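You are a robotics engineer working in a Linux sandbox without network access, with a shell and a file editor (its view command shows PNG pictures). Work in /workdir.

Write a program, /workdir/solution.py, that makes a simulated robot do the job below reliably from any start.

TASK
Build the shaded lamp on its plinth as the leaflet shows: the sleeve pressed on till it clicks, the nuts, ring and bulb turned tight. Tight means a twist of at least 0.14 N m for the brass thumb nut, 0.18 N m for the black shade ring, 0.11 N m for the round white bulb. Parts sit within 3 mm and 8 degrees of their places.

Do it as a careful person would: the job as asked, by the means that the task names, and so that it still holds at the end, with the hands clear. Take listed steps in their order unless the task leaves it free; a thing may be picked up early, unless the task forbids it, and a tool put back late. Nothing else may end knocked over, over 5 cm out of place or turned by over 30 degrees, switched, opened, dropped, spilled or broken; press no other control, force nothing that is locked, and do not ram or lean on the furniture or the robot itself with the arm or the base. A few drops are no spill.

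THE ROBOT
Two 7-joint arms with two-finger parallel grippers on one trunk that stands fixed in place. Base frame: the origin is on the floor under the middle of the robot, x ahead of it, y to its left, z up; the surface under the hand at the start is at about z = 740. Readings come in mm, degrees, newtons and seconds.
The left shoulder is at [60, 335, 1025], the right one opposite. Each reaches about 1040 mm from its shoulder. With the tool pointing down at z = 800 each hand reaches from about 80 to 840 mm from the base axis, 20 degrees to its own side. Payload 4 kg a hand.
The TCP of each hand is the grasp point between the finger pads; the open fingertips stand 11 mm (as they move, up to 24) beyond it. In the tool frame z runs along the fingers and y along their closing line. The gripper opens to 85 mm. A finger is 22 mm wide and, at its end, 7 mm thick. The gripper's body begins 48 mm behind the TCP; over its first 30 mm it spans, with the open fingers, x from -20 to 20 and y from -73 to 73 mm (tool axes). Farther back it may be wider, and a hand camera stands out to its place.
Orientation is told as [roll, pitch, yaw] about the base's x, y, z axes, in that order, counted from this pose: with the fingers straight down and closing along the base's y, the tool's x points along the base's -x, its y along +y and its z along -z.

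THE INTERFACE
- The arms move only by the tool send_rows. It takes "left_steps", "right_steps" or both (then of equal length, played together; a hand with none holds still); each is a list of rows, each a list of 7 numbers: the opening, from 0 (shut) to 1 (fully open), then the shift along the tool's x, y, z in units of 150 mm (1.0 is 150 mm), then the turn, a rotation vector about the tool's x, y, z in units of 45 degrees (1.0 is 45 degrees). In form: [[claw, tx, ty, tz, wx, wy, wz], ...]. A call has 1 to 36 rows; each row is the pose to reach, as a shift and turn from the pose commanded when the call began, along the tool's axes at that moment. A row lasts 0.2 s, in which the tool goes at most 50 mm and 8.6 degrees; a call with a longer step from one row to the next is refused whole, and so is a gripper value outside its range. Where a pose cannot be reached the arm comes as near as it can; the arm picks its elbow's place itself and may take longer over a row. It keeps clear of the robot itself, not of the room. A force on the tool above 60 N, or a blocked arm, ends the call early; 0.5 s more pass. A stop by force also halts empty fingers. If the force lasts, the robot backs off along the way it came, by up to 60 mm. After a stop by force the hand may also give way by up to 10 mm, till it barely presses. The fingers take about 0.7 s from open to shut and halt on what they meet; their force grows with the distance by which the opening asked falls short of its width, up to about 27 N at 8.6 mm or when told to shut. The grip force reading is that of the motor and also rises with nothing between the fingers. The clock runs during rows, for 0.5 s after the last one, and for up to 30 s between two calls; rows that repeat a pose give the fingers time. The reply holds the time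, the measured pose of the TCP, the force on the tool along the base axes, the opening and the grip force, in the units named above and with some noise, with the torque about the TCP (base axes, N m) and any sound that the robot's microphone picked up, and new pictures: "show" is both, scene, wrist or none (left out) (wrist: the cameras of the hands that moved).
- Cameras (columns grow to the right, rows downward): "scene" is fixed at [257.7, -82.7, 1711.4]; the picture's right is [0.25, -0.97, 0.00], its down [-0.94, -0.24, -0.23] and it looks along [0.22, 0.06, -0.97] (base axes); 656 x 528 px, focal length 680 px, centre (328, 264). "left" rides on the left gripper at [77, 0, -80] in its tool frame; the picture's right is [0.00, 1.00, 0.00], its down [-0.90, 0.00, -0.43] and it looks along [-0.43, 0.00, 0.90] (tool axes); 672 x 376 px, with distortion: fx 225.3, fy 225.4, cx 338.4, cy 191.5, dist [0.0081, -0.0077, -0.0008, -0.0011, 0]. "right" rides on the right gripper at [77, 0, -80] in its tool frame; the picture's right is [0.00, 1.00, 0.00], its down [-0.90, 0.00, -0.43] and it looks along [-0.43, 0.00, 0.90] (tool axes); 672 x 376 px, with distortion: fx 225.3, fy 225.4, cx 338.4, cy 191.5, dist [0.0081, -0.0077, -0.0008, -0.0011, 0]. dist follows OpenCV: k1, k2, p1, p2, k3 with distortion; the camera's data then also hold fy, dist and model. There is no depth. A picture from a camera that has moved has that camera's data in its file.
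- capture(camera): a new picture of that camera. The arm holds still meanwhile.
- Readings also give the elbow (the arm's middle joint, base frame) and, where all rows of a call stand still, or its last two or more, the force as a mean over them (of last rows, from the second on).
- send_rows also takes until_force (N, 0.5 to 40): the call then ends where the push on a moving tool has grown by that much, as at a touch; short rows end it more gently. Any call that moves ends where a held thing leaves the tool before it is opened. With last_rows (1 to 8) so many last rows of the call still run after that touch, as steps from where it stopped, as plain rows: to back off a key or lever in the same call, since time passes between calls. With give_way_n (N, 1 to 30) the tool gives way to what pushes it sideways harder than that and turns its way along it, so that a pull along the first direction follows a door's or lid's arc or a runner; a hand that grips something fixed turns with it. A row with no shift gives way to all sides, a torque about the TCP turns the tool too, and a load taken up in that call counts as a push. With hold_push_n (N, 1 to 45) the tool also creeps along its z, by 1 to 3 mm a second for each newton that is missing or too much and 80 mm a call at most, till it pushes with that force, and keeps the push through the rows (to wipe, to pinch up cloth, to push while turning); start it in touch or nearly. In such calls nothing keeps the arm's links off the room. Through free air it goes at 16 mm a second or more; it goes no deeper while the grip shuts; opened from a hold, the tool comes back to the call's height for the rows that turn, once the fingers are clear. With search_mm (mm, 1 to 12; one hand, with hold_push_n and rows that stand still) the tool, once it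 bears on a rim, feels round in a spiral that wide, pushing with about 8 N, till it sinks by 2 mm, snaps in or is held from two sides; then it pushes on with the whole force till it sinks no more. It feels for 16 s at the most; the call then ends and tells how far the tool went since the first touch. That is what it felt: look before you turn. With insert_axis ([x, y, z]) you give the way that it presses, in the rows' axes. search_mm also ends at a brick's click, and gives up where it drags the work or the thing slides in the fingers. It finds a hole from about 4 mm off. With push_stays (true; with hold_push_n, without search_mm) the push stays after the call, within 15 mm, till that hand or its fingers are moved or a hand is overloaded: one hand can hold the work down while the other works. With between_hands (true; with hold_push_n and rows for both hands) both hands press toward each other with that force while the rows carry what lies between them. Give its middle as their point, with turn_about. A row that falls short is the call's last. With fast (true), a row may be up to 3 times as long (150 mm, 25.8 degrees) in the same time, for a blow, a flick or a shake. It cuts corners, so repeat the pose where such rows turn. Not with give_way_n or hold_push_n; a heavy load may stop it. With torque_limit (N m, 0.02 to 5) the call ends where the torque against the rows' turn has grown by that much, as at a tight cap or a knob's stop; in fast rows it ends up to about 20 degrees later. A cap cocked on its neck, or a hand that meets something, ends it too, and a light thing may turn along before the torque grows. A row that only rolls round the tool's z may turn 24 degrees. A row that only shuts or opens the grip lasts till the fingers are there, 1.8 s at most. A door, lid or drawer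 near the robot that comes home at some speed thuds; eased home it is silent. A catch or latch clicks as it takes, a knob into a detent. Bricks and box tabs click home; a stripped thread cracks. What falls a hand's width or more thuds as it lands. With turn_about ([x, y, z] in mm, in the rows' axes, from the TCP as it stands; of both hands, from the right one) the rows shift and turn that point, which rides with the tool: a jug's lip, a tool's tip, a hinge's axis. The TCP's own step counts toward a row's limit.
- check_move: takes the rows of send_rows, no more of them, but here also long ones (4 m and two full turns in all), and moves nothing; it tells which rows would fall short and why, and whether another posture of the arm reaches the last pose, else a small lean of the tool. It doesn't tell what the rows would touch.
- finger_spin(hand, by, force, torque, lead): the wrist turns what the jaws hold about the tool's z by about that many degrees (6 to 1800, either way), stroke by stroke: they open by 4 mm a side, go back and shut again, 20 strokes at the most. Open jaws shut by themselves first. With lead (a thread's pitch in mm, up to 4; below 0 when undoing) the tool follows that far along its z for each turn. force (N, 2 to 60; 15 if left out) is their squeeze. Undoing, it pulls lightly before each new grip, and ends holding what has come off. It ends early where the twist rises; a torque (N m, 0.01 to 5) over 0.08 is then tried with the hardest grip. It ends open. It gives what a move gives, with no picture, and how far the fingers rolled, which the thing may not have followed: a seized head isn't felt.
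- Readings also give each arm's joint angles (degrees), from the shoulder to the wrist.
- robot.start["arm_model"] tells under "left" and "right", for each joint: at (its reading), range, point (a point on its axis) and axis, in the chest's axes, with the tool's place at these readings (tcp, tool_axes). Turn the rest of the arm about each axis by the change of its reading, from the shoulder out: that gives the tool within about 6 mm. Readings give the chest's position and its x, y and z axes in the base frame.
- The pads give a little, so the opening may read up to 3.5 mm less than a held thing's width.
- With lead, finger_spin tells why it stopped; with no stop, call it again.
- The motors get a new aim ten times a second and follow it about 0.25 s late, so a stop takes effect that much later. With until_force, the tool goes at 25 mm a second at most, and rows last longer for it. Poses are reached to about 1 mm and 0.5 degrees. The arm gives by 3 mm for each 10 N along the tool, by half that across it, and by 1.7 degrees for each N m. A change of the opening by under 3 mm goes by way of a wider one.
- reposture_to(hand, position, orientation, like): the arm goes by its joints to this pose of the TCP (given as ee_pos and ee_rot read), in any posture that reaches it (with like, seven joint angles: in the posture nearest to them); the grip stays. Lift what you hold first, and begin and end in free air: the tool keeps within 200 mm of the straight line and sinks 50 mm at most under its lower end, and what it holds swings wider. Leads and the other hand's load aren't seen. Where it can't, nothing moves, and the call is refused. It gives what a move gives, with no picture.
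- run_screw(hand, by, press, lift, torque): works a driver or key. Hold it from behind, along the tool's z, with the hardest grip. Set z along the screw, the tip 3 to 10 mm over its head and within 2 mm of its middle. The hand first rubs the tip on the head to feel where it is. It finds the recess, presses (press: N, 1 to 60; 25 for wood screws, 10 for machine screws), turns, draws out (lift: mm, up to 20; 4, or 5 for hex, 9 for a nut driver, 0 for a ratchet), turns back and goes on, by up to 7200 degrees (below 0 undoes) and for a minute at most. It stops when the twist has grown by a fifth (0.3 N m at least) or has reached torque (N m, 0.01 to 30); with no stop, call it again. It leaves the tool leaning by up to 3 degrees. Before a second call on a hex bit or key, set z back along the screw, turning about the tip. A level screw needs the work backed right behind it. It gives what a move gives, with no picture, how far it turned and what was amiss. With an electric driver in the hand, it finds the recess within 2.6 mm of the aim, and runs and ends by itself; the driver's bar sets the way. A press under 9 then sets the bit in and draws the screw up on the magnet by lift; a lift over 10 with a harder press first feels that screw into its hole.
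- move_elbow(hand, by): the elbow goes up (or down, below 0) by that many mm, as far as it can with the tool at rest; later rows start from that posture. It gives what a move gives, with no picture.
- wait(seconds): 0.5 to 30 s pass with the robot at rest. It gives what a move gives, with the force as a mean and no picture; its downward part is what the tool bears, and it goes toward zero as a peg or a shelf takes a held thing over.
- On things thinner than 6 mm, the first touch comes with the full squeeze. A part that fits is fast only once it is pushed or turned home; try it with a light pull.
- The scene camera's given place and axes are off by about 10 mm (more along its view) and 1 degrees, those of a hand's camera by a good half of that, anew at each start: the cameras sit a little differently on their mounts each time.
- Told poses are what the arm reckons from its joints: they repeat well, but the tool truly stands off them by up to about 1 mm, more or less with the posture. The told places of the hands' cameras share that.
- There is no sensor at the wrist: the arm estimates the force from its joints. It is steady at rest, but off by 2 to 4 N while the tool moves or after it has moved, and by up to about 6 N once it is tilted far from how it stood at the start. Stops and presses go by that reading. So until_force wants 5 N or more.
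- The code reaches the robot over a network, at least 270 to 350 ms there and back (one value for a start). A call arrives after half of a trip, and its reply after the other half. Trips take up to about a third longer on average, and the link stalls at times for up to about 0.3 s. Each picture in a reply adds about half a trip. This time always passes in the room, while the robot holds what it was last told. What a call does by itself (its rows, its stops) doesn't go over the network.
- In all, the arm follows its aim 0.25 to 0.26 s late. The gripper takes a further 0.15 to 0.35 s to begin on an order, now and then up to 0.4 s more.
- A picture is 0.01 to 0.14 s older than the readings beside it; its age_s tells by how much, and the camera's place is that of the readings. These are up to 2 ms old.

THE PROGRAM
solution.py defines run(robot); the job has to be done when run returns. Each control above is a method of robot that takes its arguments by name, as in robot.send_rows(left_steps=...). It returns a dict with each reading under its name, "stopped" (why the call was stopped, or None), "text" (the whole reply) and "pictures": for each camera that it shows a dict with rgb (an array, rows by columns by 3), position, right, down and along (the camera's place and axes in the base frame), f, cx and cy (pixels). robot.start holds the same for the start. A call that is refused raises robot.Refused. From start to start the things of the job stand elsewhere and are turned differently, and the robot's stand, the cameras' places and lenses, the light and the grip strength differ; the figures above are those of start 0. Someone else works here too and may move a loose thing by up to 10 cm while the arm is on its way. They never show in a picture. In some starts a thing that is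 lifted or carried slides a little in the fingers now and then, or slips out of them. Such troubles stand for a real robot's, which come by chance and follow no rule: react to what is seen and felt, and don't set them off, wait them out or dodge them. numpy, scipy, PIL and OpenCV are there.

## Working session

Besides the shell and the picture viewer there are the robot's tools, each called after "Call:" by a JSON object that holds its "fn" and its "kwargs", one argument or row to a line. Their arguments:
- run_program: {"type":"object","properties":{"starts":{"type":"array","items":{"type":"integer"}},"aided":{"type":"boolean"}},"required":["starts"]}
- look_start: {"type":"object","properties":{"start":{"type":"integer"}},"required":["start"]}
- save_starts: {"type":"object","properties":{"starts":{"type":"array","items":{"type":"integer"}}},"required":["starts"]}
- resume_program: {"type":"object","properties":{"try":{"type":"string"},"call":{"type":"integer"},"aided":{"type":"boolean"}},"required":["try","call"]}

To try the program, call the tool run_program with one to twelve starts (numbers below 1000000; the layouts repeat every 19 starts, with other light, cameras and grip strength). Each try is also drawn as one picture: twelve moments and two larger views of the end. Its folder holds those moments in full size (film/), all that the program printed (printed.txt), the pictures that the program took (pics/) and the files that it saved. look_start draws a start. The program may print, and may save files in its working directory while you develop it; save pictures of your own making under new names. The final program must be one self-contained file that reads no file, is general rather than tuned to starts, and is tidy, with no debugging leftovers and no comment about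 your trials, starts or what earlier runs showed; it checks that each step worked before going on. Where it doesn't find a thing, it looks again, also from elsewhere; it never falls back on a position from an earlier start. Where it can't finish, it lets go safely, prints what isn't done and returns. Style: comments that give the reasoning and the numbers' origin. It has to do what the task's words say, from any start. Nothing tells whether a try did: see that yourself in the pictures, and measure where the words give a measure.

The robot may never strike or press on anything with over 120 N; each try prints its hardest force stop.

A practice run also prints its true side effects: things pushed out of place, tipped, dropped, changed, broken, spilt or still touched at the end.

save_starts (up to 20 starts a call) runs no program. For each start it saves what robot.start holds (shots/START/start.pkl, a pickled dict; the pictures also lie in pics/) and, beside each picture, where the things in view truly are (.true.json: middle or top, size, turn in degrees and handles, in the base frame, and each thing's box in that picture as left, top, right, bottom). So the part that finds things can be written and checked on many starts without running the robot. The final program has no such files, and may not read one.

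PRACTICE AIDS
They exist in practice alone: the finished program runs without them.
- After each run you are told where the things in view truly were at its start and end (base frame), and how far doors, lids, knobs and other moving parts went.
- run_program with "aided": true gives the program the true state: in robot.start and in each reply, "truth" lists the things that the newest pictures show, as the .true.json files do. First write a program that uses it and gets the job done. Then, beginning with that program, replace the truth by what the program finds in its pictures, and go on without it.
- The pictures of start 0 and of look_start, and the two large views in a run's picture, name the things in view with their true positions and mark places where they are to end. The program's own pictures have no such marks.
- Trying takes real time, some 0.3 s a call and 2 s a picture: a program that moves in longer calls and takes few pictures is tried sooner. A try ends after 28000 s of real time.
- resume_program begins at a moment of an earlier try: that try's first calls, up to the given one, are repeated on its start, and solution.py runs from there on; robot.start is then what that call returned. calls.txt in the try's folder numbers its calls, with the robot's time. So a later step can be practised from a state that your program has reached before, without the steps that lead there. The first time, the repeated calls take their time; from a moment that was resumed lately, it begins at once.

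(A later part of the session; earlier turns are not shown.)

```bash
cd /workdir; cat dev/src/a_geo.py dev/src/b_shapes.py
```

```text
import itertools
import math
import re
from dataclasses import dataclass
from functools import lru_cache

import cv2
import numpy as np
from scipy.optimize import least_squares
from scipy.spatial.transform import Rotation

# ---------------------------------------------------------------- geometry

UP = np.array([0.0, 0.0, 1.0])
TOOL_DOWN = np.diag([-1.0, 1.0, -1.0])      # the tool's axes at roll = pitch = yaw = 0


def unit(v):
    return v / (np.linalg.norm(v, axis=-1, keepdims=True) + 1e-9)


def turn(axis, degrees):
    return Rotation.from_rotvec(np.asarray(axis, float) * degrees, degrees=True).as_matrix()


def angle(a, b):
    return math.degrees(math.acos(np.clip(unit(a) @ unit(b), -1, 1)))


def swing(a, b):
    """The shortest rotation that takes direction a to direction b."""
    axis = np.cross(a, b)
    if np.linalg.norm(axis) < 1e-6:
        axis = np.cross(a, [0.6, 0.8, 0.0])
    return turn(unit(axis), angle(a, b))


def wrap(degrees):
    return (degrees + 180) % 360 - 180


def evenly(weights, count):
    """So many indices, spread in proportion to the weights."""
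    total = np.cumsum(weights)
    return np.searchsorted(total, (np.arange(count) + 0.5) / count * total[-1])


def tool_axes(roll=0.0, pitch=0.0, yaw=0.0):
    return Rotation.from_euler('xyz', [roll, pitch, yaw], degrees=True).as_matrix() @ TOOL_DOWN


class Pose:
    """A frame: origin p and axes R (as columns). Calling it maps points out of the frame."""

    def __init__(self, p=(0, 0, 0), R=np.eye(3)):
        self.p, self.R = np.array(p, float), np.array(R, float)

    def __call__(self, points):
        return np.asarray(points, float) @ self.R.T + self.p

    def __matmul__(self, other):
        return Pose(self(other.p), self.R @ other.R)

    def inverse(self):
        return Pose(-self.p @ self.R, self.R.T)

    def shifted(self, by):
        return Pose(self.p + by, self.R)

    def spun(self, degrees):
        """Turned about its own z."""
        return Pose(self.p, self.R @ turn(UP, degrees))

    def gap(self, other):
        """How far another pose is from this one: mm and degrees."""
        cos = (np.trace(self.R.T @ other.R) - 1) / 2
        return np.linalg.norm(other.p - self.p), math.degrees(math.acos(np.clip(cos, -1, 1)))

    @property
    def axis(self):
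        return self.R[:, 2]

    @property
    def tilt(self):
        return angle(self.axis, UP)


# ---------------------------------------------------------------- the gripper

def fingertip(width):
    """How far the tips stand beyond the TCP: 11 mm open, 24 mm shut, on a link 56.8 mm long."""
    return math.sqrt(56.8 ** 2 - (width / 2 - 5.46) ** 2) - 32.04


def hand_slabs(width):
    """The hand as convex slabs in the tool frame, those that its camera sees first. Each is an
    outline of (y, z) corners, drawn out from one x to another."""
    gap, tip = width / 2, fingertip(width)
    pad = [(gap, tip), (gap + 7.5, tip), (gap + 7.5, tip - 20), (gap + 14, tip - 38), (gap, tip - 38)]
    links = [(gap, tip - 38), (gap + 14, tip - 38), (gap + 31, tip - 50),
             (61 + 0.14 * width, -63 - 0.28 * width), (38, -92), (8, -78)]
    slabs = [(-half, half, np.array(corners) * [side, 1]) for half, corners in ((11, pad), (19, links)) for side in (1, -1)]
    for x0, x1, y, z0, z1 in ((-20, 20, 38, -92, -62),          # palm
                              (-42, 42, 42, -150, -85),         # motor
                              (-48, 48, 48, -330, -150),        # wrist
                              (0, 85, 52, -175, -125),          # the wing on the wrist
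                              (20, 100, 20, -110, -68)):        # camera
        slabs.append((x0, x1, np.array([(-y, z0), (y, z0), (y, z1), (-y, z1)])))
    return [np.array([np.c_[np.full(len(corners), x), corners] for x in (x0, x1)]) for x0, x1, corners in slabs]


@lru_cache(64)
def hand_points(width):
    """Points on the two pads, 4 mm apart, and on the rest of the hand, 12 mm apart."""
    points = []
    for k, (low, high) in enumerate(hand_slabs(width)):
        spacing = 4 if k < 2 else 12
        edge = np.vstack([np.linspace(a, b, 2 + int(np.linalg.norm(b - a) / spacing))[1:]
                          for a, b in zip(low, np.roll(low, -1, 0))])
        face = np.vstack([low.mean(0) + (edge[::2] - low.mean(0)) * share for share in (0.33, 0.67)])
        shifts = np.linspace(0, high[0] - low[0], 2 + int((high - low)[0, 0] / spacing))
        points.append(np.vstack([*(edge + shifts[:, None]), face, face + shifts[-1]]))
    return np.vstack(points[:2]), np.vstack(points[2:])


# ---------------------------------------------------------------- shapes

class Piece:
    """A profile of (radius, height) corners swept round an upright axis, or round a core
    rectangle of the given half sizes. Corners marked with a third entry show as edges."""

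    CELL = 0.25     # mm, the grid of the inside test

    def __init__(self, profile, core=(0, 0), at=(0, 0), ball=None):
        self.corners = np.array([c[:2] for c in profile], float)
        self.core, self.at, self.ball = np.array(core, float), np.array([*at, 0.0]), ball
        self.low = self.corners.min(0) - 1
        grid = np.zeros(((self.corners.max(0) + 2 - self.low) / self.CELL).astype(int)[::-1], np.uint8)
        polygon = self.corners.copy()
        polygon[polygon[:, 0] == 0, 0] = -1     # reach over the axis, which the erosion must spare
        cv2.fillPoly(grid, [np.round((polygon - self.low) / self.CELL).astype(np.int32)], 1)
        self.grid = cv2.erode(grid, np.ones((5, 5), np.uint8))
        rings = [self.ring(*c[:2], 2.0) for c in profile if len(c) > 2]
        self.rim = np.vstack([p for p, _ in rings])
        self.rim_way = np.vstack([np.cross(UP, out) for _, out in rings])
        self.rim_weight = np.hstack([np.full(len(p), c[2]) for (p, _), c in
                                     zip(rings, [c for c in profile if len(c) > 2])])
        self.walk = []      # (radius, height, unit step along the profile), every 2 mm
        for a, b in zip(self.corners, np.roll(self.corners, -1, 0)):
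            n = max(1, round(np.linalg.norm(b - a) / 2))
            self.walk += [(*(a + (b - a) * (k + 0.5) / n), *unit(b - a)) for k in range(n) if a[0] or b[0]]
        self.walk = np.array(self.walk)

    def ring(self, radius, height, spacing):
        """Points of one level line, with their outward directions."""
        n = max(3, round(radius * math.pi / 2 / spacing))
        points, outs = [], []
        for k in range(4):
            a = (k + (np.arange(n) + 0.5) / n) * math.pi / 2
            out = np.c_[np.cos(a), np.sin(a)]
            corner = np.sign(out[0]) * self.core
            side = np.round([math.cos((k + 1) * math.pi / 2), math.sin((k + 1) * math.pi / 2)])
            way = np.array([-side[1], side[0]])
            run = np.arange(spacing / 2, 2 * abs(way @ self.core), spacing)[:, None]
            points += [corner + radius * out, corner + radius * side + run * way]
            outs += [out, np.tile(side, (len(run), 1))]
        points, outs = np.vstack(points), np.vstack(outs)
        return np.c_[points, np.full(len(points), height)] + self.at, np.c_[outs, np.zeros(len(outs))]

    def skin(self, spacing):
        rings = [self.ring(r, h, spacing)[0] for r, h, _, _ in self.walk[::max(1, round(spacing / 2))]]
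        x, y = np.meshgrid(*[np.arange(-half, half, spacing) for half in self.core])
        return np.vstack(rings + [np.c_[x.ravel(), y.ravel(), np.full(x.size, self.corners[:, 1].max())] + self.at])

    def inside(self, points):
        q = points - self.at
        r = np.hypot(np.maximum(abs(q[..., 0]) - self.core[0], 0), np.maximum(abs(q[..., 1]) - self.core[1], 0))
        column = ((r - self.low[0]) / self.CELL + 0.5).astype(int).clip(0, self.grid.shape[1] - 1)
        row = ((q[..., 2] - self.low[1]) / self.CELL + 0.5).astype(int).clip(0, self.grid.shape[0] - 1)
        return self.grid[row, column] > 0

    def outline(self, eye):
        """Rows of (point, direction, weight) on the edges, and on the limbs as seen from eye."""
        rows = [np.c_[self.rim, self.rim_way, self.rim_weight]]
        if not self.core.any():
            e = eye - self.at
            r, h, dr, dh = self.walk.T
            # Where the line of sight grazes a cone: its normal (dh, -dr) is square to that line.
            cos = (dh * r + dr * (e[2] - h)) / (dh * math.hypot(e[0], e[1]) + 1e-9)
            on = (abs(cos) < 0.95) & (dh > 0.3)
            if self.ball:
                on &= h < self.ball[2]
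            for sign in (1, -1):
                a = math.atan2(e[1], e[0]) + sign * np.arccos(cos[on])
                out = np.c_[np.cos(a), np.sin(a), np.zeros(len(a))]
                rows.append(np.c_[out * r[on, None] + np.outer(h[on], UP) + self.at,
                                  out * dr[on, None] + np.outer(dh[on], UP), np.ones(len(a))])
        if self.ball:
            radius, height, neck = self.ball
            sight = eye - height * UP
            lift = radius / np.linalg.norm(sight)
            a = np.linspace(0, 2 * math.pi, round(math.pi * radius), endpoint=False)
            out = np.c_[np.cos(a), np.sin(a), 0 * a] @ swing(UP, sight).T
            points = height * UP + radius * (lift * unit(sight) + math.sqrt(1 - lift ** 2) * out)
            rows.append(np.c_[points, np.cross(unit(sight), out), np.ones(len(a))][points[:, 2] > neck])
        return np.vstack(rows)


class Shape:
    """A thing made of pieces. Its origin is the middle of its underside."""

    def __init__(self, *pieces):
        self.pieces = pieces
        self.round = not any(p.core.any() for p in pieces)
        self.height = max(p.corners[:, 1].max() for p in pieces)
        self.middle = (pieces[0].ball[1] if pieces[0].ball else self.height / 2) * UP
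        self.radius = max(p.corners[:, 0].max() + p.core.max() for p in pieces)
        self.skin = np.vstack([p.skin(2.5 if self.radius < 65 else 5) for p in pieces])
        self.rims = np.vstack([p.ring(r, h, 6)[0] for p in pieces for r, h in p.corners])
        self.size = np.linalg.norm(self.rims - self.middle, axis=1).max()
        self.sketches = None

    def in_sight(self, points, eye):
        reach = np.arange(1.0, min(2 * self.size + 20, 90), 1.5)
        path = points[:, None] + unit(eye - points)[:, None] * reach[:, None]
        return ~np.any([p.inside(path).any(1) for p in self.pieces], 0)

    def outline(self, eye):
        rows = np.vstack([p.outline(eye) for p in self.pieces])
        return rows[self.in_sight(rows[:, :3], eye)]

    def sketch(self, degrees):
        """Outline rows, and 24 points on the thing followed by 24 just beside it, as seen from
        +x so many degrees off the axis. They are tabled, so that many poses are tried at once."""
        if self.sketches is None:
            lines, dots = [], []
            for a in range(0, 181, 4) if self.round else [0]:
                axes = turn([0, 1, 0], a)
                eye = self.middle + 200 * axes[:, 2]
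                rows, skin = self.outline(eye), self.skin[self.in_sight(self.skin, eye)]
                lines.append(rows[evenly(rows[:, 6], 48)])
                hull = cv2.convexHull(np.float32((self.skin - self.middle) @ axes[:, :2]))[:, 0]
                sides = np.roll(hull, -1, 0) - hull
                border = (hull + sides * np.linspace(0, 0.9, 10)[:, None, None]).swapaxes(0, 1).reshape(-1, 2)
                border = border[evenly(np.repeat(np.linalg.norm(sides, axis=1), 10), 24)]
                dots.append(np.r_[skin[evenly(np.ones(len(skin)), 24)],
                                  self.middle + (border + 4 * unit(border)) @ axes[:, :2].T])
            self.sketches = np.float32(lines), np.float32(dots)
        row = np.minimum(np.round(degrees / 4).astype(int), len(self.sketches[0]) - 1)
        return self.sketches[0][row], self.sketches[1][row]


# The kit, in mm, as measured in the hand cameras' pictures. A corner's third entry says how
# much its edge counts: faint and crowded edges less, small sharp holes more.
TABLE = 740         # as the task states it
TRIES = 8           # of each step
STUD = 45           # from the plinth's middle, along its length
PLINTH_BACK = 50    # its middle from the board's, towards the leaflet
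BULB_BLOCK = (-67, -215, 0)     # a wooden block with a hole, in the board's frame
PLINTH = Shape(Piece([(0, 0), (8, 0), (8, 19, 1), (5, 22, 0.5), (0, 22)], core=(62, 42)),
               *[Piece([(0, 22), (2.4, 22), (2.4, 35, 1), (0, 35)], at=(x, 0)) for x in (-STUD, STUD)])
BOARD = Shape(Piece([(0, 0), (8, 0), (8, 12, 1), (3.4, 12, 1), (0, 12)], core=(117, 260)))
HOLDER = Shape(Piece([(0, 0), (11.8, 0.5, 0.7), (12, 5.8, 1), (0, 6)], core=(46, 10)),
               Piece([(15, 6, 0.7), (19.1, 5.8, 0.5), (19.5, 14, 0.5), (14.9, 14, 1)]),
               *[Piece([(2.9, 0), (4, 0), (4, 6), (2.9, 6, 3)], at=(x, 0)) for x in (-STUD, STUD)])
NUT = Shape(Piece([(2.5, 0, 2), (6.1, 0, 1), (6.1, 3.6, 0.5), (10.8, 3.6, 1), (10.9, 11.7, 1), (2.5, 12, 2)]))
INSERT = Shape(Piece([(0, 0), (13.9, 0, 1), (14, 15.8, 1), (11.7, 16.6, 0.7), (8.4, 16.6, 1), (3.9, 16.6),
                      (3.9, 17.4, 1), (0, 18)]))
SLEEVE = Shape(Piece([(14.5, 0.4, 0.5), (19.5, 0, 1), (19.5, 13.5), (24.9, 13.5, 1), (25, 16.8, 1), (19.5, 17),
                      (19.5, 39.7, 1), (14.6, 39.8, 1)]))
SHADE = Shape(Piece([(20.8, 0), (36.5, 0), (60, 19.8), (58.8, 20.9, 1), (36, 1.2), (20.8, 1.1, 2)]))
RING = Shape(Piece([(20.4, 0.5, 1), (27.6, 0.2, 1), (27.6, 12.7, 1), (20.4, 12.8, 1)]))
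BULB = Shape(Piece([(0, 0), (5, 0), (12.9, 5.5, 1), (13.1, 24.5, 1), (14, 30), (17, 40), (20.4, 46.5), (22.5, 56),
                    (19.5, 67.2), (11.2, 75.5), (0, 78.5)], ball=(22.5, 56, 44)))


@dataclass
class Thread:
    pitch: float
    turns: float            # from its start to its seat
    tight: float            # N m, as the task asks
    squeeze: float          # N, a grip that slips at about 1.8 times that (friction 0.65)

    @property
    def length(self):
        return self.pitch * self.turns


@dataclass(eq=False)
class Part:
    name: str
    shape: Shape
    colour: str
    seat: tuple             # its origin when it is home, in the plinth's frame
    entry: float            # how far above that it first meets what it goes on
    grip: tuple             # height of the grasp on its axis, width there, how far the tips pass it
    thread: Thread = None
    pose: Pose = None       # None while it is not known
    placed: bool = False    # it has been put on the lamp
    left: float = 0         # of its thread, reckoned from the turns made since
    tight: bool = False
    home: bool = False      # it was seen to be on its seat


def kit():
    """The parts in the leaflet's order."""
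    return [Part('holder', HOLDER, 'white', (0, 0, 22), 13, (4, 44, 2.5)),
            *[Part('thumb nut', NUT, 'brass', (x, 0, 28), 7, (8, 21.8, 3.5), Thread(0.8, 6, 0.14, 19)) for x in (-STUD, STUD)],
            Part('insert', INSERT, 'beige', (0, 0, 28), 8, (14, 28, 4)),
            Part('sleeve', SLEEVE, 'black', (0, 0, 36), 10, (31, 39, 8)),
            Part('shade', SHADE, 'white', (0, 0, 53.5), 22.5, (11.9, 3, 0)),
            Part('shade ring', RING, 'black', (0, 0, 54.6), 21.4, (9, 55.4, 3), Thread(2.6, 3, 0.18, 9)),
            Part('bulb', BULB, 'white', (0, 0, 46.6), 29.4, (56, 45, 12), Thread(3.6, 2.5, 0.11, 7))]
```

```bash
cd /workdir; cat dev/src/e_arm.py
```

```text
# ---------------------------------------------------------------- the arms

class Trouble(Exception):
    """A step went amiss; another try may mend it."""


class Link:
    """The robot's controls, with its latest readings."""

    def __init__(self, robot):
        self.robot, self.reading = robot, dict(robot.start)
        self.clicked = False    # the sleeve's catch was heard to take, and not to let go since

    def __call__(self, control, **arguments):
        try:
            reply = getattr(self.robot, control)(**arguments)
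        except self.robot.Refused as refusal:
            raise Trouble(f'{control} was refused: {refusal}')
        self.reading.update(reply)
        for line in reply['text'].splitlines():
            if line.startswith('heard'):
                for sound in re.findall('snap|pop', line):
                    self.clicked = sound == 'snap'
        return reply


class Arm:
    UPPER, FORE, HAND = 421, 314, 310   # shoulder to elbow to wrist to TCP, from the arm's model

    def __init__(self, link, side):
        self.link, self.side, self.out = link, side, 1 if side == 'left' else -1
        self.shoulder = np.array([60, 335 * self.out, 1025])
        self.rest = Pose([380, 440 * self.out, 1060], tool_axes(yaw=70 * self.out))    # above the leaflets
        self.aim, self.opening = self.pose, 85      # what it was last told
        self.strength = 27                          # of its full grip, till that has been read
        self.mount, self.mat = np.zeros(6), None    # of its camera
        self.held, self.in_hand = None, None        # a part, and its pose in the tool frame

    @property
    def pose(self):
        return Pose(self.link.reading[self.side + '_ee_pos'], tool_axes(*self.link.reading[self.side + '_ee_rot']))

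    @property
    def width(self):
        return self.link.reading[self.side + '_grip_width']

    @property
    def twist(self):
        """The torque against a forward roll of the upright tool."""
        return self.link.reading[self.side + '_torque'][2]

    @property
    def wound(self):
        """The last joint's reading, signed so that it rises as the tool rolls forward."""
        return self.out * self.link.reading[self.side + '_joint angles'][6]

    @property
    def flipped(self):
        """The wrist has passed through straight, and now bends the other way, near its stops."""
        return self.link.reading[self.side + '_joint angles'][5] < 0

    def posture(self, pose=None):
        """The last joint's angle (+-175 at most; it falls as the tool rolls forward), the wrist's
        bend (117 at most) and the wrist's distance from the shoulder (245 to 735 mm). For a pose
        yet to be reached, the elbow is reckoned up and 25 degrees outward, as the arm carries it."""
        elbow = self.link.reading[self.side + '_elbow'] - self.shoulder if pose is None else None
        pose = pose or self.pose
        wrist = pose(-self.HAND * UP) - self.shoulder
        reach = np.linalg.norm(wrist)
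        if elbow is None:
            line = wrist / reach
            up = unit(UP - line * line[2])
            along = (self.UPPER ** 2 - self.FORE ** 2 + reach ** 2) / (2 * reach)
            across = math.sqrt(max(self.UPPER ** 2 - along ** 2, 0))
            elbow = along * line + across * (0.91 * up + 0.42 * self.out * np.cross(up, line))
        forearm = (wrist - elbow) @ pose.R
        return math.degrees(math.atan2(forearm[1], forearm[0])), angle(forearm, UP), reach

    def strain(self, pose):
        """0 for a pose that is easy to take, more near the joints' ends, infinite beyond them."""
        roll, bend, reach = self.posture(pose)
        over = np.array([abs(roll) - 115, bend - 97, 40 - bend, (reach - 680) / 1.5, (305 - reach) / 1.5])
        return np.maximum(over, 0).sum() if over.max() < 33 else math.inf

    def route(self, start, end, step=40):
        """Poses along the straight line, a row apart. The tool rolls the way round that keeps
        its last joint off the stops."""
        lean = Rotation.from_matrix(swing(start.axis, end.axis)).as_rotvec(degrees=True)
        rest = (turn(lean, 1) @ start.R).T @ end.R
        roll = math.degrees(math.atan2(rest[1, 0], rest[0, 0]))
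        here = start.gap(self.pose)
        by_joint = self.posture(None if here[1] < 3 and here[0] < 150 else start)[0] - self.posture(end)[0]
        if abs(by_joint - roll) > 200 and abs(roll) > 20:
            roll = by_joint + wrap(roll - by_joint)
        count = math.ceil(max(np.linalg.norm(end.p - start.p) / step, math.hypot(roll, *lean) / 8, 1))
        return [Pose(start.p + (end.p - start.p) * k, turn(lean, k) @ start.R).spun(roll * k)
                for k in np.arange(1, count + 1) / count]

    def row(self, step):
        return [self.opening / 85, *map(float, step.p / 150),
                *map(float, Rotation.from_matrix(step.R).as_rotvec(degrees=True) / 45)]

    def reaches(self, poses):
        into = self.aim.inverse()
        rows = [self.row(into @ pose) for pose in poses[::-1][::math.ceil(len(poses) / 36)][::-1]]
        try:
            return 'fall short' not in self.link('check_move', **{self.side + '_steps': rows})['text']
        except Trouble:
            return False

    def send(self, rows, harmless='asked', **options):
        """Plays the rows, and returns whether one of the harmless stops ended them."""
        reply = self.link('send_rows', **{self.side + '_steps': rows}, **options)
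        stopped, last = reply['stopped'] or '', Pose(np.multiply(rows[-1][1:4], 150), turn(rows[-1][4:], 45))
        # Rows count from the pose last told. The joints stick and slip by half a mm about that,
        # and give under a load, so it is reckoned on from the rows, as the robot does.
        if "row's line" in stopped and 'until_force' in options:
            self.aim = self.aim @ Pose(unit(last.p) * (unit(last.p) @ self.aim.inverse()(self.pose.p)))
        else:
            self.aim = self.pose if stopped or 'out of reach' in reply['text'] else self.aim @ last
        if stopped and not re.search(harmless, stopped):
            raise Trouble(stopped)
        return bool(stopped)

    def trim(self):
        """After a move through the air: draws the reckoning a little towards the reading."""
        off = self.aim.inverse() @ self.pose
        self.aim = self.aim @ Pose(0.3 * off.p, turn(Rotation.from_matrix(off.R).as_rotvec(degrees=True), 0.3))

    def follow(self, poses, **options):
        """Goes through the poses, in calls of at most 36 rows and under half a turn."""
        while poses:
            here = self.aim
            count = next((k for k, pose in enumerate(poses[:36]) if here.gap(pose)[1] > 165), min(len(poses), 36))
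            if self.send([self.row(here.inverse() @ pose) for pose in poses[:count]], **options):
                return True
            far, turned = self.aim.gap(poses[count - 1])
            if far > 5 or turned > 4:
                raise Trouble(f'the {self.side} arm fell short')
            if not options and here.gap(self.aim)[0] > 20:
                self.trim()
            poses = poses[count:]
        return False

    def move(self, goal, step=25):
        far, turned = self.aim.gap(goal)
        if far > 0.3 or turned > 0.3:
            self.follow(self.route(self.aim, goal, step))

    def feel(self, goal, force=7, step=2):
        """Goes slowly towards the goal and returns whether it met something. A stop acts 0.25 s
        late, which at 2 mm a row adds about 8 N."""
        return self.follow(self.route(self.aim, goal, step), until_force=force)

    def grip(self, opening):
        opening = float(np.clip(opening, 0, 85))
        if opening != self.opening:
            self.opening = opening
            self.send([self.row(Pose())], 'left the tool')
        if not opening:
            self.strength = max(self.link.reading[self.side + '_finger_force'], 15)

    def squeeze(self, width, force):
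        """The fingers' force grows evenly, to their full strength at 8.6 mm; friction takes 1.3 N."""
        self.grip(width - 8.6 * (force + 1.3) / self.strength)

    def roll(self, degrees, pitch=0.0, rate=23.5, **options):
        """Turns the tool about its z, following a thread of that pitch, at so many degrees a row.
        Returns how far it got."""
        start, count = self.aim, math.ceil(abs(degrees) / rate)
        self.send([[self.opening / 85, 0, 0, float(pitch * part / 360 / 150), 0, 0, float(part / 45)]
                   for part in degrees * np.arange(1, count + 1) / count], 'asked|left the tool', **options)
        x, y, _ = start.R.T @ self.aim.R[:, 0]
        return degrees / 2 + wrap(math.degrees(math.atan2(y, x)) - degrees / 2)

    def unwind(self, x=400):
        """Takes a plain posture high over the bench, whatever way the joints were wound."""
        self.link('reposture_to', hand=self.side, position=[x, 260 * self.out, 1060],
                  orientation=[0, 8, 25 * self.out], like=[-10, 25, -30, 85, 10, 75, 125])
        self.aim = self.pose

    def view(self, picture=None):
        """A new picture, or a given one, with what the hand and its load hide marked."""
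        view = View(picture or self.link('capture', camera=self.side)['pictures'][self.side], self.mount)
        view.mat = self.mat
        for slab in hand_slabs(self.width)[:5]:
            view.block(self.pose(slab.reshape(-1, 3)))
        return view
```

```bash
cd /workdir; sed -n 1,330p dev/src/f_job.py
```

```text
# ---------------------------------------------------------------- choosing a grasp

def grasps(part, leaning):
    """Ways to hold a part, as (cost, the tool's pose in the part's frame). The fingers close along
    the part's y. Leaning about that line, or holding it nearer a pad's edge, makes room."""
    height, width, beyond = part.grip
    if part.shape is SHADE:
        # Too wide for the jaws, it is pinched by its wall, which rises at 41 degrees.
        axes = tool_axes(49, 0, 90)
        return [(0, Pose([49, 0, height] - fingertip(width) * axes[:, 2], axes).spun(flip)) for flip in (0, 180)]
    ways = []
    for lean in range(-150, 151, 10) if leaning else [0]:
        axes = tool_axes(pitch=lean)
        ways += [(0.3 * abs(lean) + 2 * abs(aside) + 5 * short,
                  Pose(height * UP + axes @ [aside, 0, beyond - short - fingertip(width)], axes))
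                 for aside in (0, 4, -4, 8, -8) for short in (0, 2)]
    return sorted(ways, key=lambda way: way[0])


@dataclass
class Plan:
    arm: Arm
    grasp: Pose     # the tool in the part's frame
    opening: float
    start: Pose     # the part as it lies, and where it goes, each spun to suit the arm
    goal: Pose
    final: bool     # it goes onto the lamp, rather than onto the mat for a better hold


class Job:
    def __init__(self, robot):
        self.link = Link(robot)
        self.arms = [Arm(self.link, side) for side in ('left', 'right')]
        self.arm = self.arms[0]     # the one at work; the other keeps out of the way
        self.parts = kit()
        self.plinth = Part('plinth', PLINTH, 'wood', (0, 0, 0), 0, None, home=True)
        self.bench = None

    def things(self, but=None):
        """All that is known to lie on the bench."""
        return [t for t in [self.plinth] + self.parts if t.pose is not None and t not in (but, self.arm.held)]

    def lamp(self):
        return [t for t in self.things() if t.home]

    def base_of(self, part):
        """The part that this one is centred by."""
        shape = PLINTH if part.shape in (HOLDER, NUT) else HOLDER if part.shape in (INSERT, SLEEVE) else SLEEVE
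        return next(t for t in self.lamp() if t.shape is shape)

    def seat(self, part):
        base = self.base_of(part)
        return base.pose @ Pose(np.subtract(part.seat, base.seat))

    # ------------------------------------------------------------ getting about

    def use(self, arm):
        for other in self.arms:
            if other is not arm and other.pose.gap(other.rest)[0] > 30:
                self.arm = other
                self.park()
        self.arm = arm
        if arm and arm.flipped:
            self.straighten()

    def straighten(self):
        """Lifts the empty hand well clear, and takes a plain posture."""
        arm = self.arm
        arm.send([arm.row(arm.aim.inverse() @ pose)
                  for pose in arm.route(arm.aim, arm.aim.shifted(max(1000 - arm.aim.p[2], 1) * UP), 25)])
        arm.unwind()

    def park(self):
        try:
            self.travel(self.arm.rest)
        except Trouble:
            self.straighten()
            self.travel(self.arm.rest)

    def headroom(self):
        """A function that tells how far the hand and its load would be above everything."""
        arm, above = self.arm, self.bench.relief(self.things(), 8)
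        points = np.vstack([*hand_points(round(arm.width)), *([arm.in_hand(arm.held.shape.rims)] if arm.held else [])])
        return lambda pose: above(pose(points)).min()

    def travel(self, goal):
        """Up, across and down. A load is carried as low as is clear, so that it can't fall far."""
        arm, room = self.arm, self.headroom()
        start, step, clear = arm.aim, *((22, 10) if arm.held else (40, 15))
        for level in np.arange(min(start.p[2], goal.p[2]), 1150, 8):
            a, b = (pose.shifted(max(level - pose.p[2], 0) * UP) for pose in (start, goal))
            if all(room(pose) > clear for pose in [a] + arm.route(a, b, 10)):
                break
        up, down = bool(a.p[2] > start.p[2]), bool(b.p[2] > goal.p[2])
        # A corner's pose is given twice, or the arm, which lags, would cut it.
        arm.follow((arm.route(start, a, step) + [a]) * up + arm.route(a, b, step) + ([b] + arm.route(b, goal, step)) * down)

    # ------------------------------------------------------------ looking

    def look(self, pose, aim):
        """Three pictures of the aim: from 65 mm to either side of the tool's pose, and from there."""
        arm, room, views = self.arm, self.headroom(), []
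        side = 65 * unit(np.cross(UP, aim - pose([77, 0, -80])))
        side *= 1 if side @ (arm.pose.p - pose.p) > 0 else -1
        for shift in (side, -side, 0):
            place = pose.shifted(shift)
            if arm.strain(place) == math.inf:
                place = pose.shifted(0.4 * shift + 25 * UP)
            try:
                self.travel(place.shifted(max(16 - room(place), 0) * UP))
            except Trouble as trouble:
                if 'fell short' not in str(trouble) or not np.any(shift):
                    raise
            views.append(arm.view())
            if arm.held and np.any(shift):
                views[-1].block((arm.pose @ arm.in_hand)(arm.held.shape.rims))
        return views

    def look_round(self, arm, askew=0):
        """Pictures of the arm's half of the bench from all sides. The fingers pass over the
        tallest part, the standing bulb."""
        self.use(arm)
        arm.grip(85)
        board, views = self.bench.board, []
        for u, v, yaw, pitch, roll, distance in ((0, 60, 20, 5, 0, 330), (50, 0, 20, 0, 18, 240), (70, 180, 20, -8, 0, 250),
                                                 (-90, 190, 40, 8, 0, 230), (0, 220, 95, 0, 0, 250),
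                                                 (-90, 170, 160, -5, 0, 260), (-80, 20, 190, -5, 10, 260)):
            aim, places = board([u, v * arm.out, BOARD.height]), []
            for more_yaw, more_pitch, farther in itertools.product((0, 25, -25, 50), (0, 12, -12), (0, 50, 100)):
                R = board.R @ tool_axes(roll * arm.out, pitch + more_pitch, (yaw + askew + more_yaw) * arm.out)
                place = Pose(aim - R @ ([77, 0, -80] + (distance + farther) * np.array([-0.27, 0, 0.96])), R)
                cost = arm.strain(place) + 0.4 * abs(more_yaw) + abs(more_pitch) + 0.3 * farther
                if cost < math.inf and place.p[2] > board.p[2] + 130:
                    places.append((cost, place))
            if places:
                try:
                    self.travel(min(places, key=lambda p: p[0])[1])
                except Trouble as trouble:
                    if 'fell short' not in str(trouble):
                        raise
                views.append(arm.view())
        return views

    def survey(self):
        """Finds the board, calibrates both hand cameras on it, and finds the plinth and the parts."""
        views = {arm: [arm.view(self.link.reading['pictures'][arm.side])] for arm in self.arms}
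        for x in (400, 520, 300):
            for arm in self.arms:
                arm.unwind(x)
                views[arm].append(arm.view())
                arm.mat = mat_colour(views[arm])
                for view in views[arm]:
                    view.mat, view.maps = arm.mat, {}
            board = find_board(sum(views.values(), []), TABLE)
            if board:
                break
        else:
            raise Trouble('the work board is not to be seen')
        self.bench, spots = Bench(board, np.zeros((0, 3))), []
        for arm in self.arms:
            views[arm] = views[arm][-1:]
            for askew in (0, 30):
                views[arm] += self.look_round(arm, askew)
                calibration = calibrate(views[arm])
                if calibration:
                    arm.mount = calibration[0]
                    spots.append(calibration[1])
                    break
            else:
                raise Trouble(f'the {arm.side} camera shows too little to calibrate it')
        every = sum(views.values(), [])
        board = find_board(every, TABLE) or board
        for way in board.R.T[:2]:
            board = best_fit(BOARD, board, np.outer((0, 4.5, -4.5), way), every, (5, 5, 3), (0.01, 0.01, 2))[0]

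        # Calibration leaves a camera's place along the tool unsure by 2 mm, so both cameras are
        # made to agree on the board's height: the table's stated one, if they bear that out.
        heights = [fit(BOARD, board, views[arm], (2, 2, 3), (0.01, 0.01, 0.3), 2.5)[0].p[2] for arm in self.arms]
        board.p[2] = TABLE if abs(np.mean(heights) - TABLE) < 3.5 else np.mean(heights)
        mat = board(sheet_of_points(np.arange(-110, 110, 6), np.arange(-255, 255, 6), BOARD.height))
        for arm, height in zip(self.arms, heights):
            arm.mount[:3] += (height - board.p[2]) * np.array([0, -0.43, 0.9])
            shown = [(view, *view.project(mat)) for view in views[arm]]
            arm.mat = np.median(np.vstack([lookup(v.rgb, uv)[v.sees(uv, d) & (d < 380)] for v, uv, d in shown]), 0)
            for view in views[arm]:
                view.remount(arm.mount)
                view.mat, view.maps = arm.mat, {}
        board = fit(BOARD, board, every, (2, 2, 0.01), (0.01, 0.01, 0.5), 2)[0]
        self.bench = Bench(board, np.vstack(spots))
        self.plinth.pose, share, _ = fit(PLINTH, board @ Pose([PLINTH_BACK, 0, BOARD.height], turn(UP, 90)),
                                         every, (1.5, 1.5, 0.3), (0.01, 0.01, 1), 2)
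        if share < 0.25:
            raise Trouble('the plinth is not in its blocks')
        self.find_missing(every)
        if any(part.pose is None for part in self.parts):
            self.find_missing(every + sum((self.look_round(arm, 45) for arm in self.arms[::-1]), []))

    def places(self, round_about=None, radius=0):
        """Points within some radius, or over the lamp's end of the table, up to the next board."""
        board = self.bench.board
        u, v, _ = (10, 0, 0) if round_about is None else board.inverse()(round_about)
        far_u, far_v = (180, 288) if round_about is None else (radius, radius)
        return board(sheet_of_points(np.arange(u - far_u, u + far_u, 3), np.arange(v - far_v, v + far_v, 3), 0))

    def find_missing(self, views):
        """The big parts go first, so that a small one is not taken for a feature of theirs."""
        for part in sorted(self.parts, key=lambda p: -p.shape.size):
            if part.pose is None:
                part.pose = locate(part, views, self.bench, self.things(), self.places())

    def find(self, part, views):
        """Looks for a loose part where it was, then round there, then all over the bench."""
        was, part.pose = part.pose, None
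        for radius in (15, 130) if was else ():
            part.pose = locate(part, views, self.bench, self.things(), self.places(was(part.shape.middle), radius))
            if part.pose:
                return
        views = list(views)
        for askew, arm in itertools.product((0, 45), sorted(self.arms, key=lambda a: a is not self.arm)):
            views += self.look_round(arm, askew)
            self.find_missing(views)
            if part.pose:
                return
        raise Trouble(f'the {part.name} is not to be seen')

    def keep_track(self, views, but):
        """Follows any other loose part that should show in these pictures and has been moved."""
        for part in self.things(but):
            middle = part.pose(part.shape.middle)
            shown = [v for v in views if v.sees(*v.project(middle)) and np.linalg.norm(v.pose.p - middle) < 300]
            if not part.home and len(shown) > 1 and likeness(part, middle[None], part.pose.R[None], shown)[0][0] < 0.3:
                part.pose = locate(part, views, self.bench, self.things(part), self.places(middle, 130)) or part.pose

    def find_lamp(self, part, views, covers=()):
        """Measures anew, with the hand as it is now held, the part that this one is centred by."""
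        base, lamp = self.base_of(part), self.lamp()
        covers = [t for t in lamp if t not in (base, part)] + list(covers)
        pose, share, amount = fit(base.shape, base.pose, views, (1.5, 1.5, 1), (0.01, 0.01, 0.01 if base.shape.round else 0.7), 3, covers)
        if share > 0.2:
            moved = pose.shifted((base.pose.p[2] - pose.p[2]) * UP) @ base.pose.inverse()     # its height is known
            for thing in lamp:
                thing.pose = moved @ thing.pose

    def see_held(self, view):
        """Measures how the part sits in the fingers. One picture can't tell near from far, but the
        pads fix it sideways and it can only have slid downward."""
        arm, part = self.arm, self.arm.held
        expected, tries = arm.pose @ arm.in_hand, []
        shift, twist = ((3, 3, 3), (6, 6, 6)) if part.shape is SHADE else ((0.15, 0.7, 4), (0.5, 4, 0.3))
        for slid in (0, 4, 8):
            pose, share, _ = fit(part.shape, expected.shifted(-slid * UP), [view], shift, twist, 4, axes=arm.pose.R)
            tries.append((share - 0.01 * slid, pose))
        share, pose = max(tries, key=lambda t: t[0])
        if share > 0.25:
            if part.shape is not SHADE and angle(pose.axis, expected.axis) < 4:
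                pose = fit(part.shape, Pose(pose(part.shape.middle) - expected.R @ part.shape.middle, expected.R),
                           [view], shift, (0.01,) * 3, 2, axes=arm.pose.R)[0]
            arm.in_hand = arm.pose.inverse() @ pose

    # ------------------------------------------------------------ planning

    def free_spots(self, part):
        """A few places on the mat with room round them, near the plinth, which both arms reach."""
        points = self.bench.board(sheet_of_points(np.arange(-135, 136, 5), np.arange(-280, 281, 5), BOARD.height))
        flat = abs(self.bench.relief(self.things(part), 0)(points)) < 0.5
        room = 5 * cv2.distanceTransform(np.uint8(flat), cv2.DIST_L2, 5) - part.shape.radius * (1 if part.shape.round else 0.6)
        merit = np.minimum(room, 35) - 0.08 * np.linalg.norm(points - self.plinth.pose.p, axis=2)
        spots = []
        for _ in range(3):
            spots.append(points[np.unravel_index(merit.argmax(), merit.shape)])
            merit[np.linalg.norm(points - spots[-1], axis=2) < 50] = -1e3
        return spots

    def goals(self, part, final):
        """Where a part may be put next, as (cost, pose)."""
        spins = range(0, 360, 15 if final else 30) if part.shape.round else (0, 180)
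        if final:
            return [(0, self.seat(part).spun(spin)) for spin in spins]
        # Let go within 15 degrees of upright, it settles so. One that is upside down can't be
        # turned over in one go; it is laid on its side first.
        tilts = [(0, 0), (15, 15)] + [(60, 90), (70, 100)] * (part.pose.tilt > 115) if part.shape.round else [(0, 0)]
        goals = []
        for (rank, spot), (cost, tilt), spin in itertools.product(enumerate(self.free_spots(part)), tilts, spins):
            for sign in (1, -1) if tilt else (1,):
                R = self.plinth.pose.spun(spin).R @ turn([0, 1, 0], sign * tilt)
                middle = spot - ((part.shape.rims - part.shape.middle) @ R[2]).min() * UP
                goals.append((cost + 4 * rank, Pose(middle - R @ part.shape.middle, R)))
        return goals

    def options(self, part, final):
        """Plans to take the part to a goal, cheapest first."""
        tight, wide = (self.bench.relief(self.things(part), margin) for margin in (1.5, 7))
        width = part.grip[1]

        def weigh(arm, tool, opening):
            """The cost of having the open hand there, and how much higher it would have to be."""
            lean = angle(tool.axis, -UP)
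            cost = arm.strain(tool) + 0.3 * lean if lean < 62 else math.inf
            if cost == math.inf:
                return cost, 0
            pads, body = hand_points(round(opening))
            pads = tool(np.vstack([pads, hand_points(round(width))[0], pads - 30 * UP]))
            body = tool(np.vstack([body, body - 30 * UP]) if lean > 10 else body)
            gap = min(tight(pads).min() - 1, wide(body).min() - 3)
            return cost + 15 * (wide(pads).min() < min(gap, 0)), max(-gap, 0)

        goals, options = self.goals(part, final), []
        starts = [part.pose.spun(spin) for spin in (range(0, 360, 15) if part.shape.round else (0, 180))]
        openings = [(0, 10)] if part.shape is SHADE else [(0, width + 18), (12, width + 8)]
        for (own, grasp), arm in itertools.product(grasps(part, not final or part.shape is BULB), self.arms):
            if len(options) > 12 and own > options[12][0] - 10:
                break
            picks = []
            for start, (extra, opening) in itertools.product(starts, openings):
                cost, low = weigh(arm, start @ grasp, opening)
                if cost < math.inf and low < 2.5:
                    picks.append((cost + extra + 25 * low + 0.06 * arm.pose.gap(start @ grasp)[1], start, opening))
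            picks = sorted(picks, key=lambda p: p[0])[:3]
            puts = []
            for extra, goal in goals if picks else ():
                cost, low = weigh(arm, goal @ grasp, width + 8)
                if cost < math.inf and low < (2.5 if final else 7) + (part.thread.length if final and part.thread else 0):
                    turned = abs(arm.posture(goal @ grasp)[0] - arm.posture(picks[0][1] @ grasp)[0])
                    puts.append((cost + extra + 8 * low + 0.03 * turned, goal if final else goal.shifted(low * UP)))
            for (a, start, opening), (b, goal) in itertools.product(picks, sorted(puts, key=lambda p: p[0])[:2]):
                options.append((own + a + b + 10 * (arm is not self.arm), Plan(arm, grasp, opening, start, goal, final)))
            options.sort(key=lambda o: o[0])
        return [plan for _, plan in options]
```

```bash
cd /workdir; sed -n 331,600p dev/src/f_job.py
```

```text
    def plan(self, part):
        """Straight onto the lamp if it can be; else onto the mat first. A tilted nut always goes
        by the mat, as it must sit true in the fingers."""
        for final in (False,) if part.shape is NUT and part.pose.tilt > 12 else (True, False):
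            for plan in self.options(part, final)[:12]:
                arm, there = plan.arm, plan.start @ plan.grasp
                self.use(arm)
                stops = [arm.pose, there @ Pose(-55 * UP), there, there.shifted(40 * UP),
                         (plan.goal @ plan.grasp).shifted((part.entry + 20) * UP), plan.goal @ plan.grasp]
                if arm.reaches(sum((arm.route(a, b) for a, b in zip(stops, stops[1:])), [])):
                    return plan
        raise Trouble(f'neither hand can get at the {part.name}')

    # ------------------------------------------------------------ handling

    def pick_up(self, part):
        """Looks at the part from where the hand starts its approach, as it may have been moved."""
        if part.pose is None:
            self.find(part, [])
        for looks in range(5):
            plan = self.plan(part)
            arm, there = plan.arm, plan.start @ plan.grasp
            ready = there @ Pose(-55 * UP)
            arm.grip(plan.opening)
            far, turned = arm.pose.gap(ready)
            if looks == 4 or (looks and far < 35 and turned < 25):
                break
            views = self.look(ready, part.pose(part.shape.middle))
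            self.find(part, views)
            self.keep_track(views, part)
        if far > 35:
            self.travel(ready)
        arm.move(ready)
        met = arm.feel(there, 9, 4)
        if met and arm.pose.gap(there)[0] > 3.5:
            arm.move(ready)
            raise Trouble(f'the fingers met something on the way to the {part.name}')
        if met:
            arm.move(arm.pose.shifted(UP))
        off = (arm.pose.inverse() @ there).p * [1, 0, 1]   # closing centres it along y
        arm.grip(0)
        if not max(part.grip[1] - 3.5, 1.2) < arm.width < part.grip[1] + 3:
            trouble = Trouble(f'the fingers closed to {arm.width} mm on the {part.name}')
            arm.grip(plan.opening)
            arm.move(ready)
            raise trouble
        arm.held, arm.in_hand, part.pose = part, Pose(off) @ plan.grasp.inverse(), plan.start
        return plan

    def let_go(self):
        """Opens a little and draws back along the fingers, which clears the shade's rim too."""
        arm, part = self.arm, self.arm.held
        part.pose, arm.held = arm.pose @ arm.in_hand, None
        arm.grip(part.grip[1] + 8)
        arm.move(arm.pose @ Pose(-35 * UP), 12)

    def set_down(self, goal):
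        arm = self.arm
        self.travel((goal @ arm.in_hand.inverse()).shifted(20 * UP))
        before = arm.in_hand
        self.see_held(arm.view())
        slid = (arm.pose @ before).p[2] - (arm.pose @ arm.in_hand).p[2]
        arm.feel((goal @ before.inverse()).shifted((max(slid, 0) - 1) * UP))
        self.let_go()

    def put_on(self, part, spun):
        """Lowers the held part onto the lamp. If it stops on a rim, it is lifted, and tried again
        after a new look, a little to one side."""
        arm = self.arm
        # A nut is set on its stud. The ring and the bulb are let go 3 mm short of their thread:
        # as that takes hold it jerks them, which in a hard grip can pop the sleeve's catch.
        short = 3 if part.shape in (RING, BULB) else 0
        level = (part.thread.length if part.thread else 0) + short
        aside = [(0, 0)] + [(r * math.cos(a), r * math.sin(a)) for r, first in ((1.0, 0), (1.9, 0.8))
                            for a in first + np.arange(4) * math.pi / 2]

        def tool(height, x=0, y=0):
            return Pose(self.seat(part).p + [x, y, height], spun.R) @ arm.in_hand.inverse()

        for x, y in aside:
            views = self.look(tool(part.entry + 18), self.seat(part).p)
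            self.see_held(views[-1])
            views[-1].block((arm.pose @ arm.in_hand)(part.shape.rims))
            self.find_lamp(part, views)
            if not part.shape.round:
                spun = min((self.seat(part).spun(s) for s in (0, 180)), key=lambda seat: seat.gap(spun)[1])
            arm.move(tool(part.entry + 4, x, y))
            arm.feel(tool(level - (0 if short else 2.5), x, y), 6)
            left = (arm.pose @ arm.in_hand).p[2] - self.seat(part).p[2] - level
            if part.shape is SLEEVE and left < 5 and not self.link.clicked:
                arm.feel(tool(-7, x, y), 18, 1)
            if self.link.clicked if part.shape is SLEEVE else left < 3.5:
                part.placed, part.tight, part.left = True, False, level - short
                return self.let_go()
            arm.move(arm.pose.shifted((part.entry + 6 - level - left) * UP), 8)
        raise Trouble(f'the {part.name} does not go on')

    def over(self, part, height):
        """Chooses the arm and the upright pose of its tool over the part's seat."""
        poses = [(arm.strain(pose) + 0.05 * arm.pose.gap(pose)[1] + 15 * (arm is not self.arm), arm, pose)
                 for arm in self.arms for yaw in range(0, 360, 15)
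                 for pose in [Pose(self.seat(part).p + height * UP, tool_axes(yaw=yaw))]]
        _, arm, pose = min(poses, key=lambda p: p[0])
        self.use(arm)
        return pose

    def inspect(self, part):
        """How far above its seat the part stands on the lamp; None if it is not there."""
        pose = self.over(part, part.shape.height + 55)
        self.arm.grip(max(self.arm.opening, 60))
        views = self.look(pose, self.seat(part).p)
        part.home = False
        self.find_lamp(part, views, [part])
        seat, lamp = self.seat(part), self.lamp()
        travel = part.thread.length if part.thread else 3
        pose, share, _ = max((fit(part.shape, seat.shifted(height * UP), views, (1.5, 1.5, 3), (3, 3, 0.5), 3, lamp)
                              for height in (0, travel / 2, travel)), key=lambda f: f[1])
        off = seat.inverse() @ pose
        if share < 0.25 or math.hypot(*off.p[:2]) > 3.5 or off.tilt > 10:
            part.placed = False
            self.find(part, views)
            return None
        part.pose = seat.shifted(off.p[2] * UP)
        return off.p[2]

    def reach_round(self, part, left):
        """Brings the open fingers down round a part that stands on the lamp, that far above its
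        seat. Returns where the TCP is to be when the part is home."""
        height, width, beyond = part.grip
        pose = self.over(part, height - beyond + fingertip(width) + left)
        arm = self.arm
        arm.grip(width + 8)
        self.travel(pose.shifted((part.shape.height - height + beyond + 16) * UP))
        if arm.feel(pose, 9, 3):
            raise Trouble(f'the fingers met something on the way to the {part.name}')
        return pose.p - left * UP

    def draw_off(self, part):
        self.arm.grip(part.grip[1] + 8)
        self.arm.move(self.arm.aim.shifted(40 * UP))

    def screw(self, part, seen):
        """Runs the part down its thread, of which so much was seen to be left, and tightens it.

        A hard grip would hand the arm's small swerves on to the sleeve, whose catch lets go when
        it is pried by as little as 1 degree; so would fingers that slip far on the ring's flats.
        Hence half the squeeze while the part surely runs free, and then slow strokes that end as
        the twist rises. The squeeze caps that twist, so nothing can be stripped."""
        thread, width = part.thread, part.grip[1]
        part.left, squeeze = max(part.left, seen - 1.5), thread.squeeze
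        home, arm = self.reach_round(part, max(part.left, 0)), self.arm
        least = min(part.left, 0) - 1.5 * thread.pitch
        for _ in range(30):
            free = part.left / thread.pitch * 360 - 45
            if arm.wound > (-90 if free > 30 else 60):
                arm.roll(-150 - arm.wound)      # of the joint's +-175
                arm.trim()
            arm.move(Pose(home + max(part.left, 0) * UP, swing(arm.aim.axis, -UP) @ arm.aim.R))
            if free > 30:
                arm.squeeze(width, thread.squeeze / 2)
                rolled = arm.roll(min(free, 163 - arm.wound), thread.pitch)
                arm.grip(width + 7)
            else:
                arm.squeeze(width, squeeze)
                rolled = arm.roll(min(120, 158 - arm.wound), thread.pitch * (part.left > 0), 4, torque_limit=0.18)
                # The proof: 4 degrees more wind the arm up till the fingers slip. The reading is off
                # by 0.1 N m, but nearly alike with the fingers shut and open.
                arm.roll(4)
                twist = arm.twist
                arm.grip(width + 7)
                twist -= arm.twist
                part.tight = twist > thread.tight + 0.07
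                if twist > thread.tight / 2:
                    squeeze = min(1.15 * squeeze, 1.6 * thread.squeeze)
            part.left -= rolled / 360 * thread.pitch
            if part.tight or part.left < least or self.sleeve_is_loose():
                break
        self.draw_off(part)

    def sleeve_is_loose(self):
        return any(part.placed for part in self.parts if part.shape is SLEEVE) and not self.link.clicked

    def click_home(self):
        """Presses the sleeve on again, by the topmost part that is fixed to it. The catch takes
        only after it has been lifted clear."""
        part = [part for part in self.parts if part.placed and part.shape in (SLEEVE, RING, BULB)][-1]
        left = self.inspect(part)
        if left is None:
            raise Trouble(f'the {part.name} is no longer on the lamp')
        self.reach_round(part, left)
        arm, pose = self.arm, self.arm.aim
        arm.grip(0)
        arm.move(pose.shifted(12 * UP), 3)
        if not arm.feel(pose.shifted(-2 * UP), 12) and not self.link.clicked:
            arm.feel(pose.shifted(-9 * UP), 18, 1)
        self.draw_off(part)

    def mount(self, part):
        """One of the leaflet's steps, taken on from wherever the part has got to."""
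        if self.sleeve_is_loose():
            self.click_home()
        left = self.inspect(part) if part.placed else None
        if left is None:
            for _ in range(4):
                plan = self.pick_up(part)
                if plan.final:
                    break
                self.set_down(plan.goal)
            else:
                raise Trouble(f'the {part.name} will not stand upright')
            self.put_on(part, plan.goal)
            left = self.inspect(part)
        if left is not None and part.thread and not part.tight and not self.sleeve_is_loose():
            self.screw(part, left)
            left = self.inspect(part)
        if self.sleeve_is_loose():
            raise Trouble("the sleeve's catch let go")
        if left is None or left > 2.5:
            part.placed = left is not None and part.thread is not None
            part.tight = False
            raise Trouble(f'the {part.name} is not on its seat')
        if part.thread and not part.tight:
            raise Trouble(f'the {part.name} is not yet tight')
        part.home = True

    def recover(self):
        """Leaves the hand empty, clear and in a plain posture. What it held goes back where it lay."""
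        arm, part = self.arm, self.arm.held
        if part and arm.width < max(part.grip[1] - 6, 1):
            part.pose, arm.held = arm.pose @ arm.in_hand, None      # it slipped out near here
        if arm.held:
            self.set_down(part.pose)
        elif arm.width > 1:
            arm.grip(max(arm.opening, arm.width + 7 * (arm.width > arm.opening + 1)))
        self.straighten()

    def build(self):
        self.survey()
        for part in self.parts:
            for attempt in range(TRIES):
                try:
                    if attempt:
                        self.recover()
                    self.mount(part)
                    break
                except Trouble as trouble:
                    print(f'The {part.name} is not on yet: {trouble}.')
            else:
                raise Trouble(f'{TRIES} tries at the {part.name} failed')
            print(f'The {part.name} is on.')


def run(robot):
    job = Job(robot)
    try:
        job.build()
        print('The lamp is built.')
    except Trouble as trouble:
        print(f'Stopped: {trouble}. Not done:', ', '.join(part.name for part in job.parts if not part.home))
    try:
        if job.arm.held or not job.parts[-1].home:
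            job.recover()
        if job.bench:
            job.use(None)
    except Trouble as trouble:
        print(f'The hands are not parked: {trouble}.')
```

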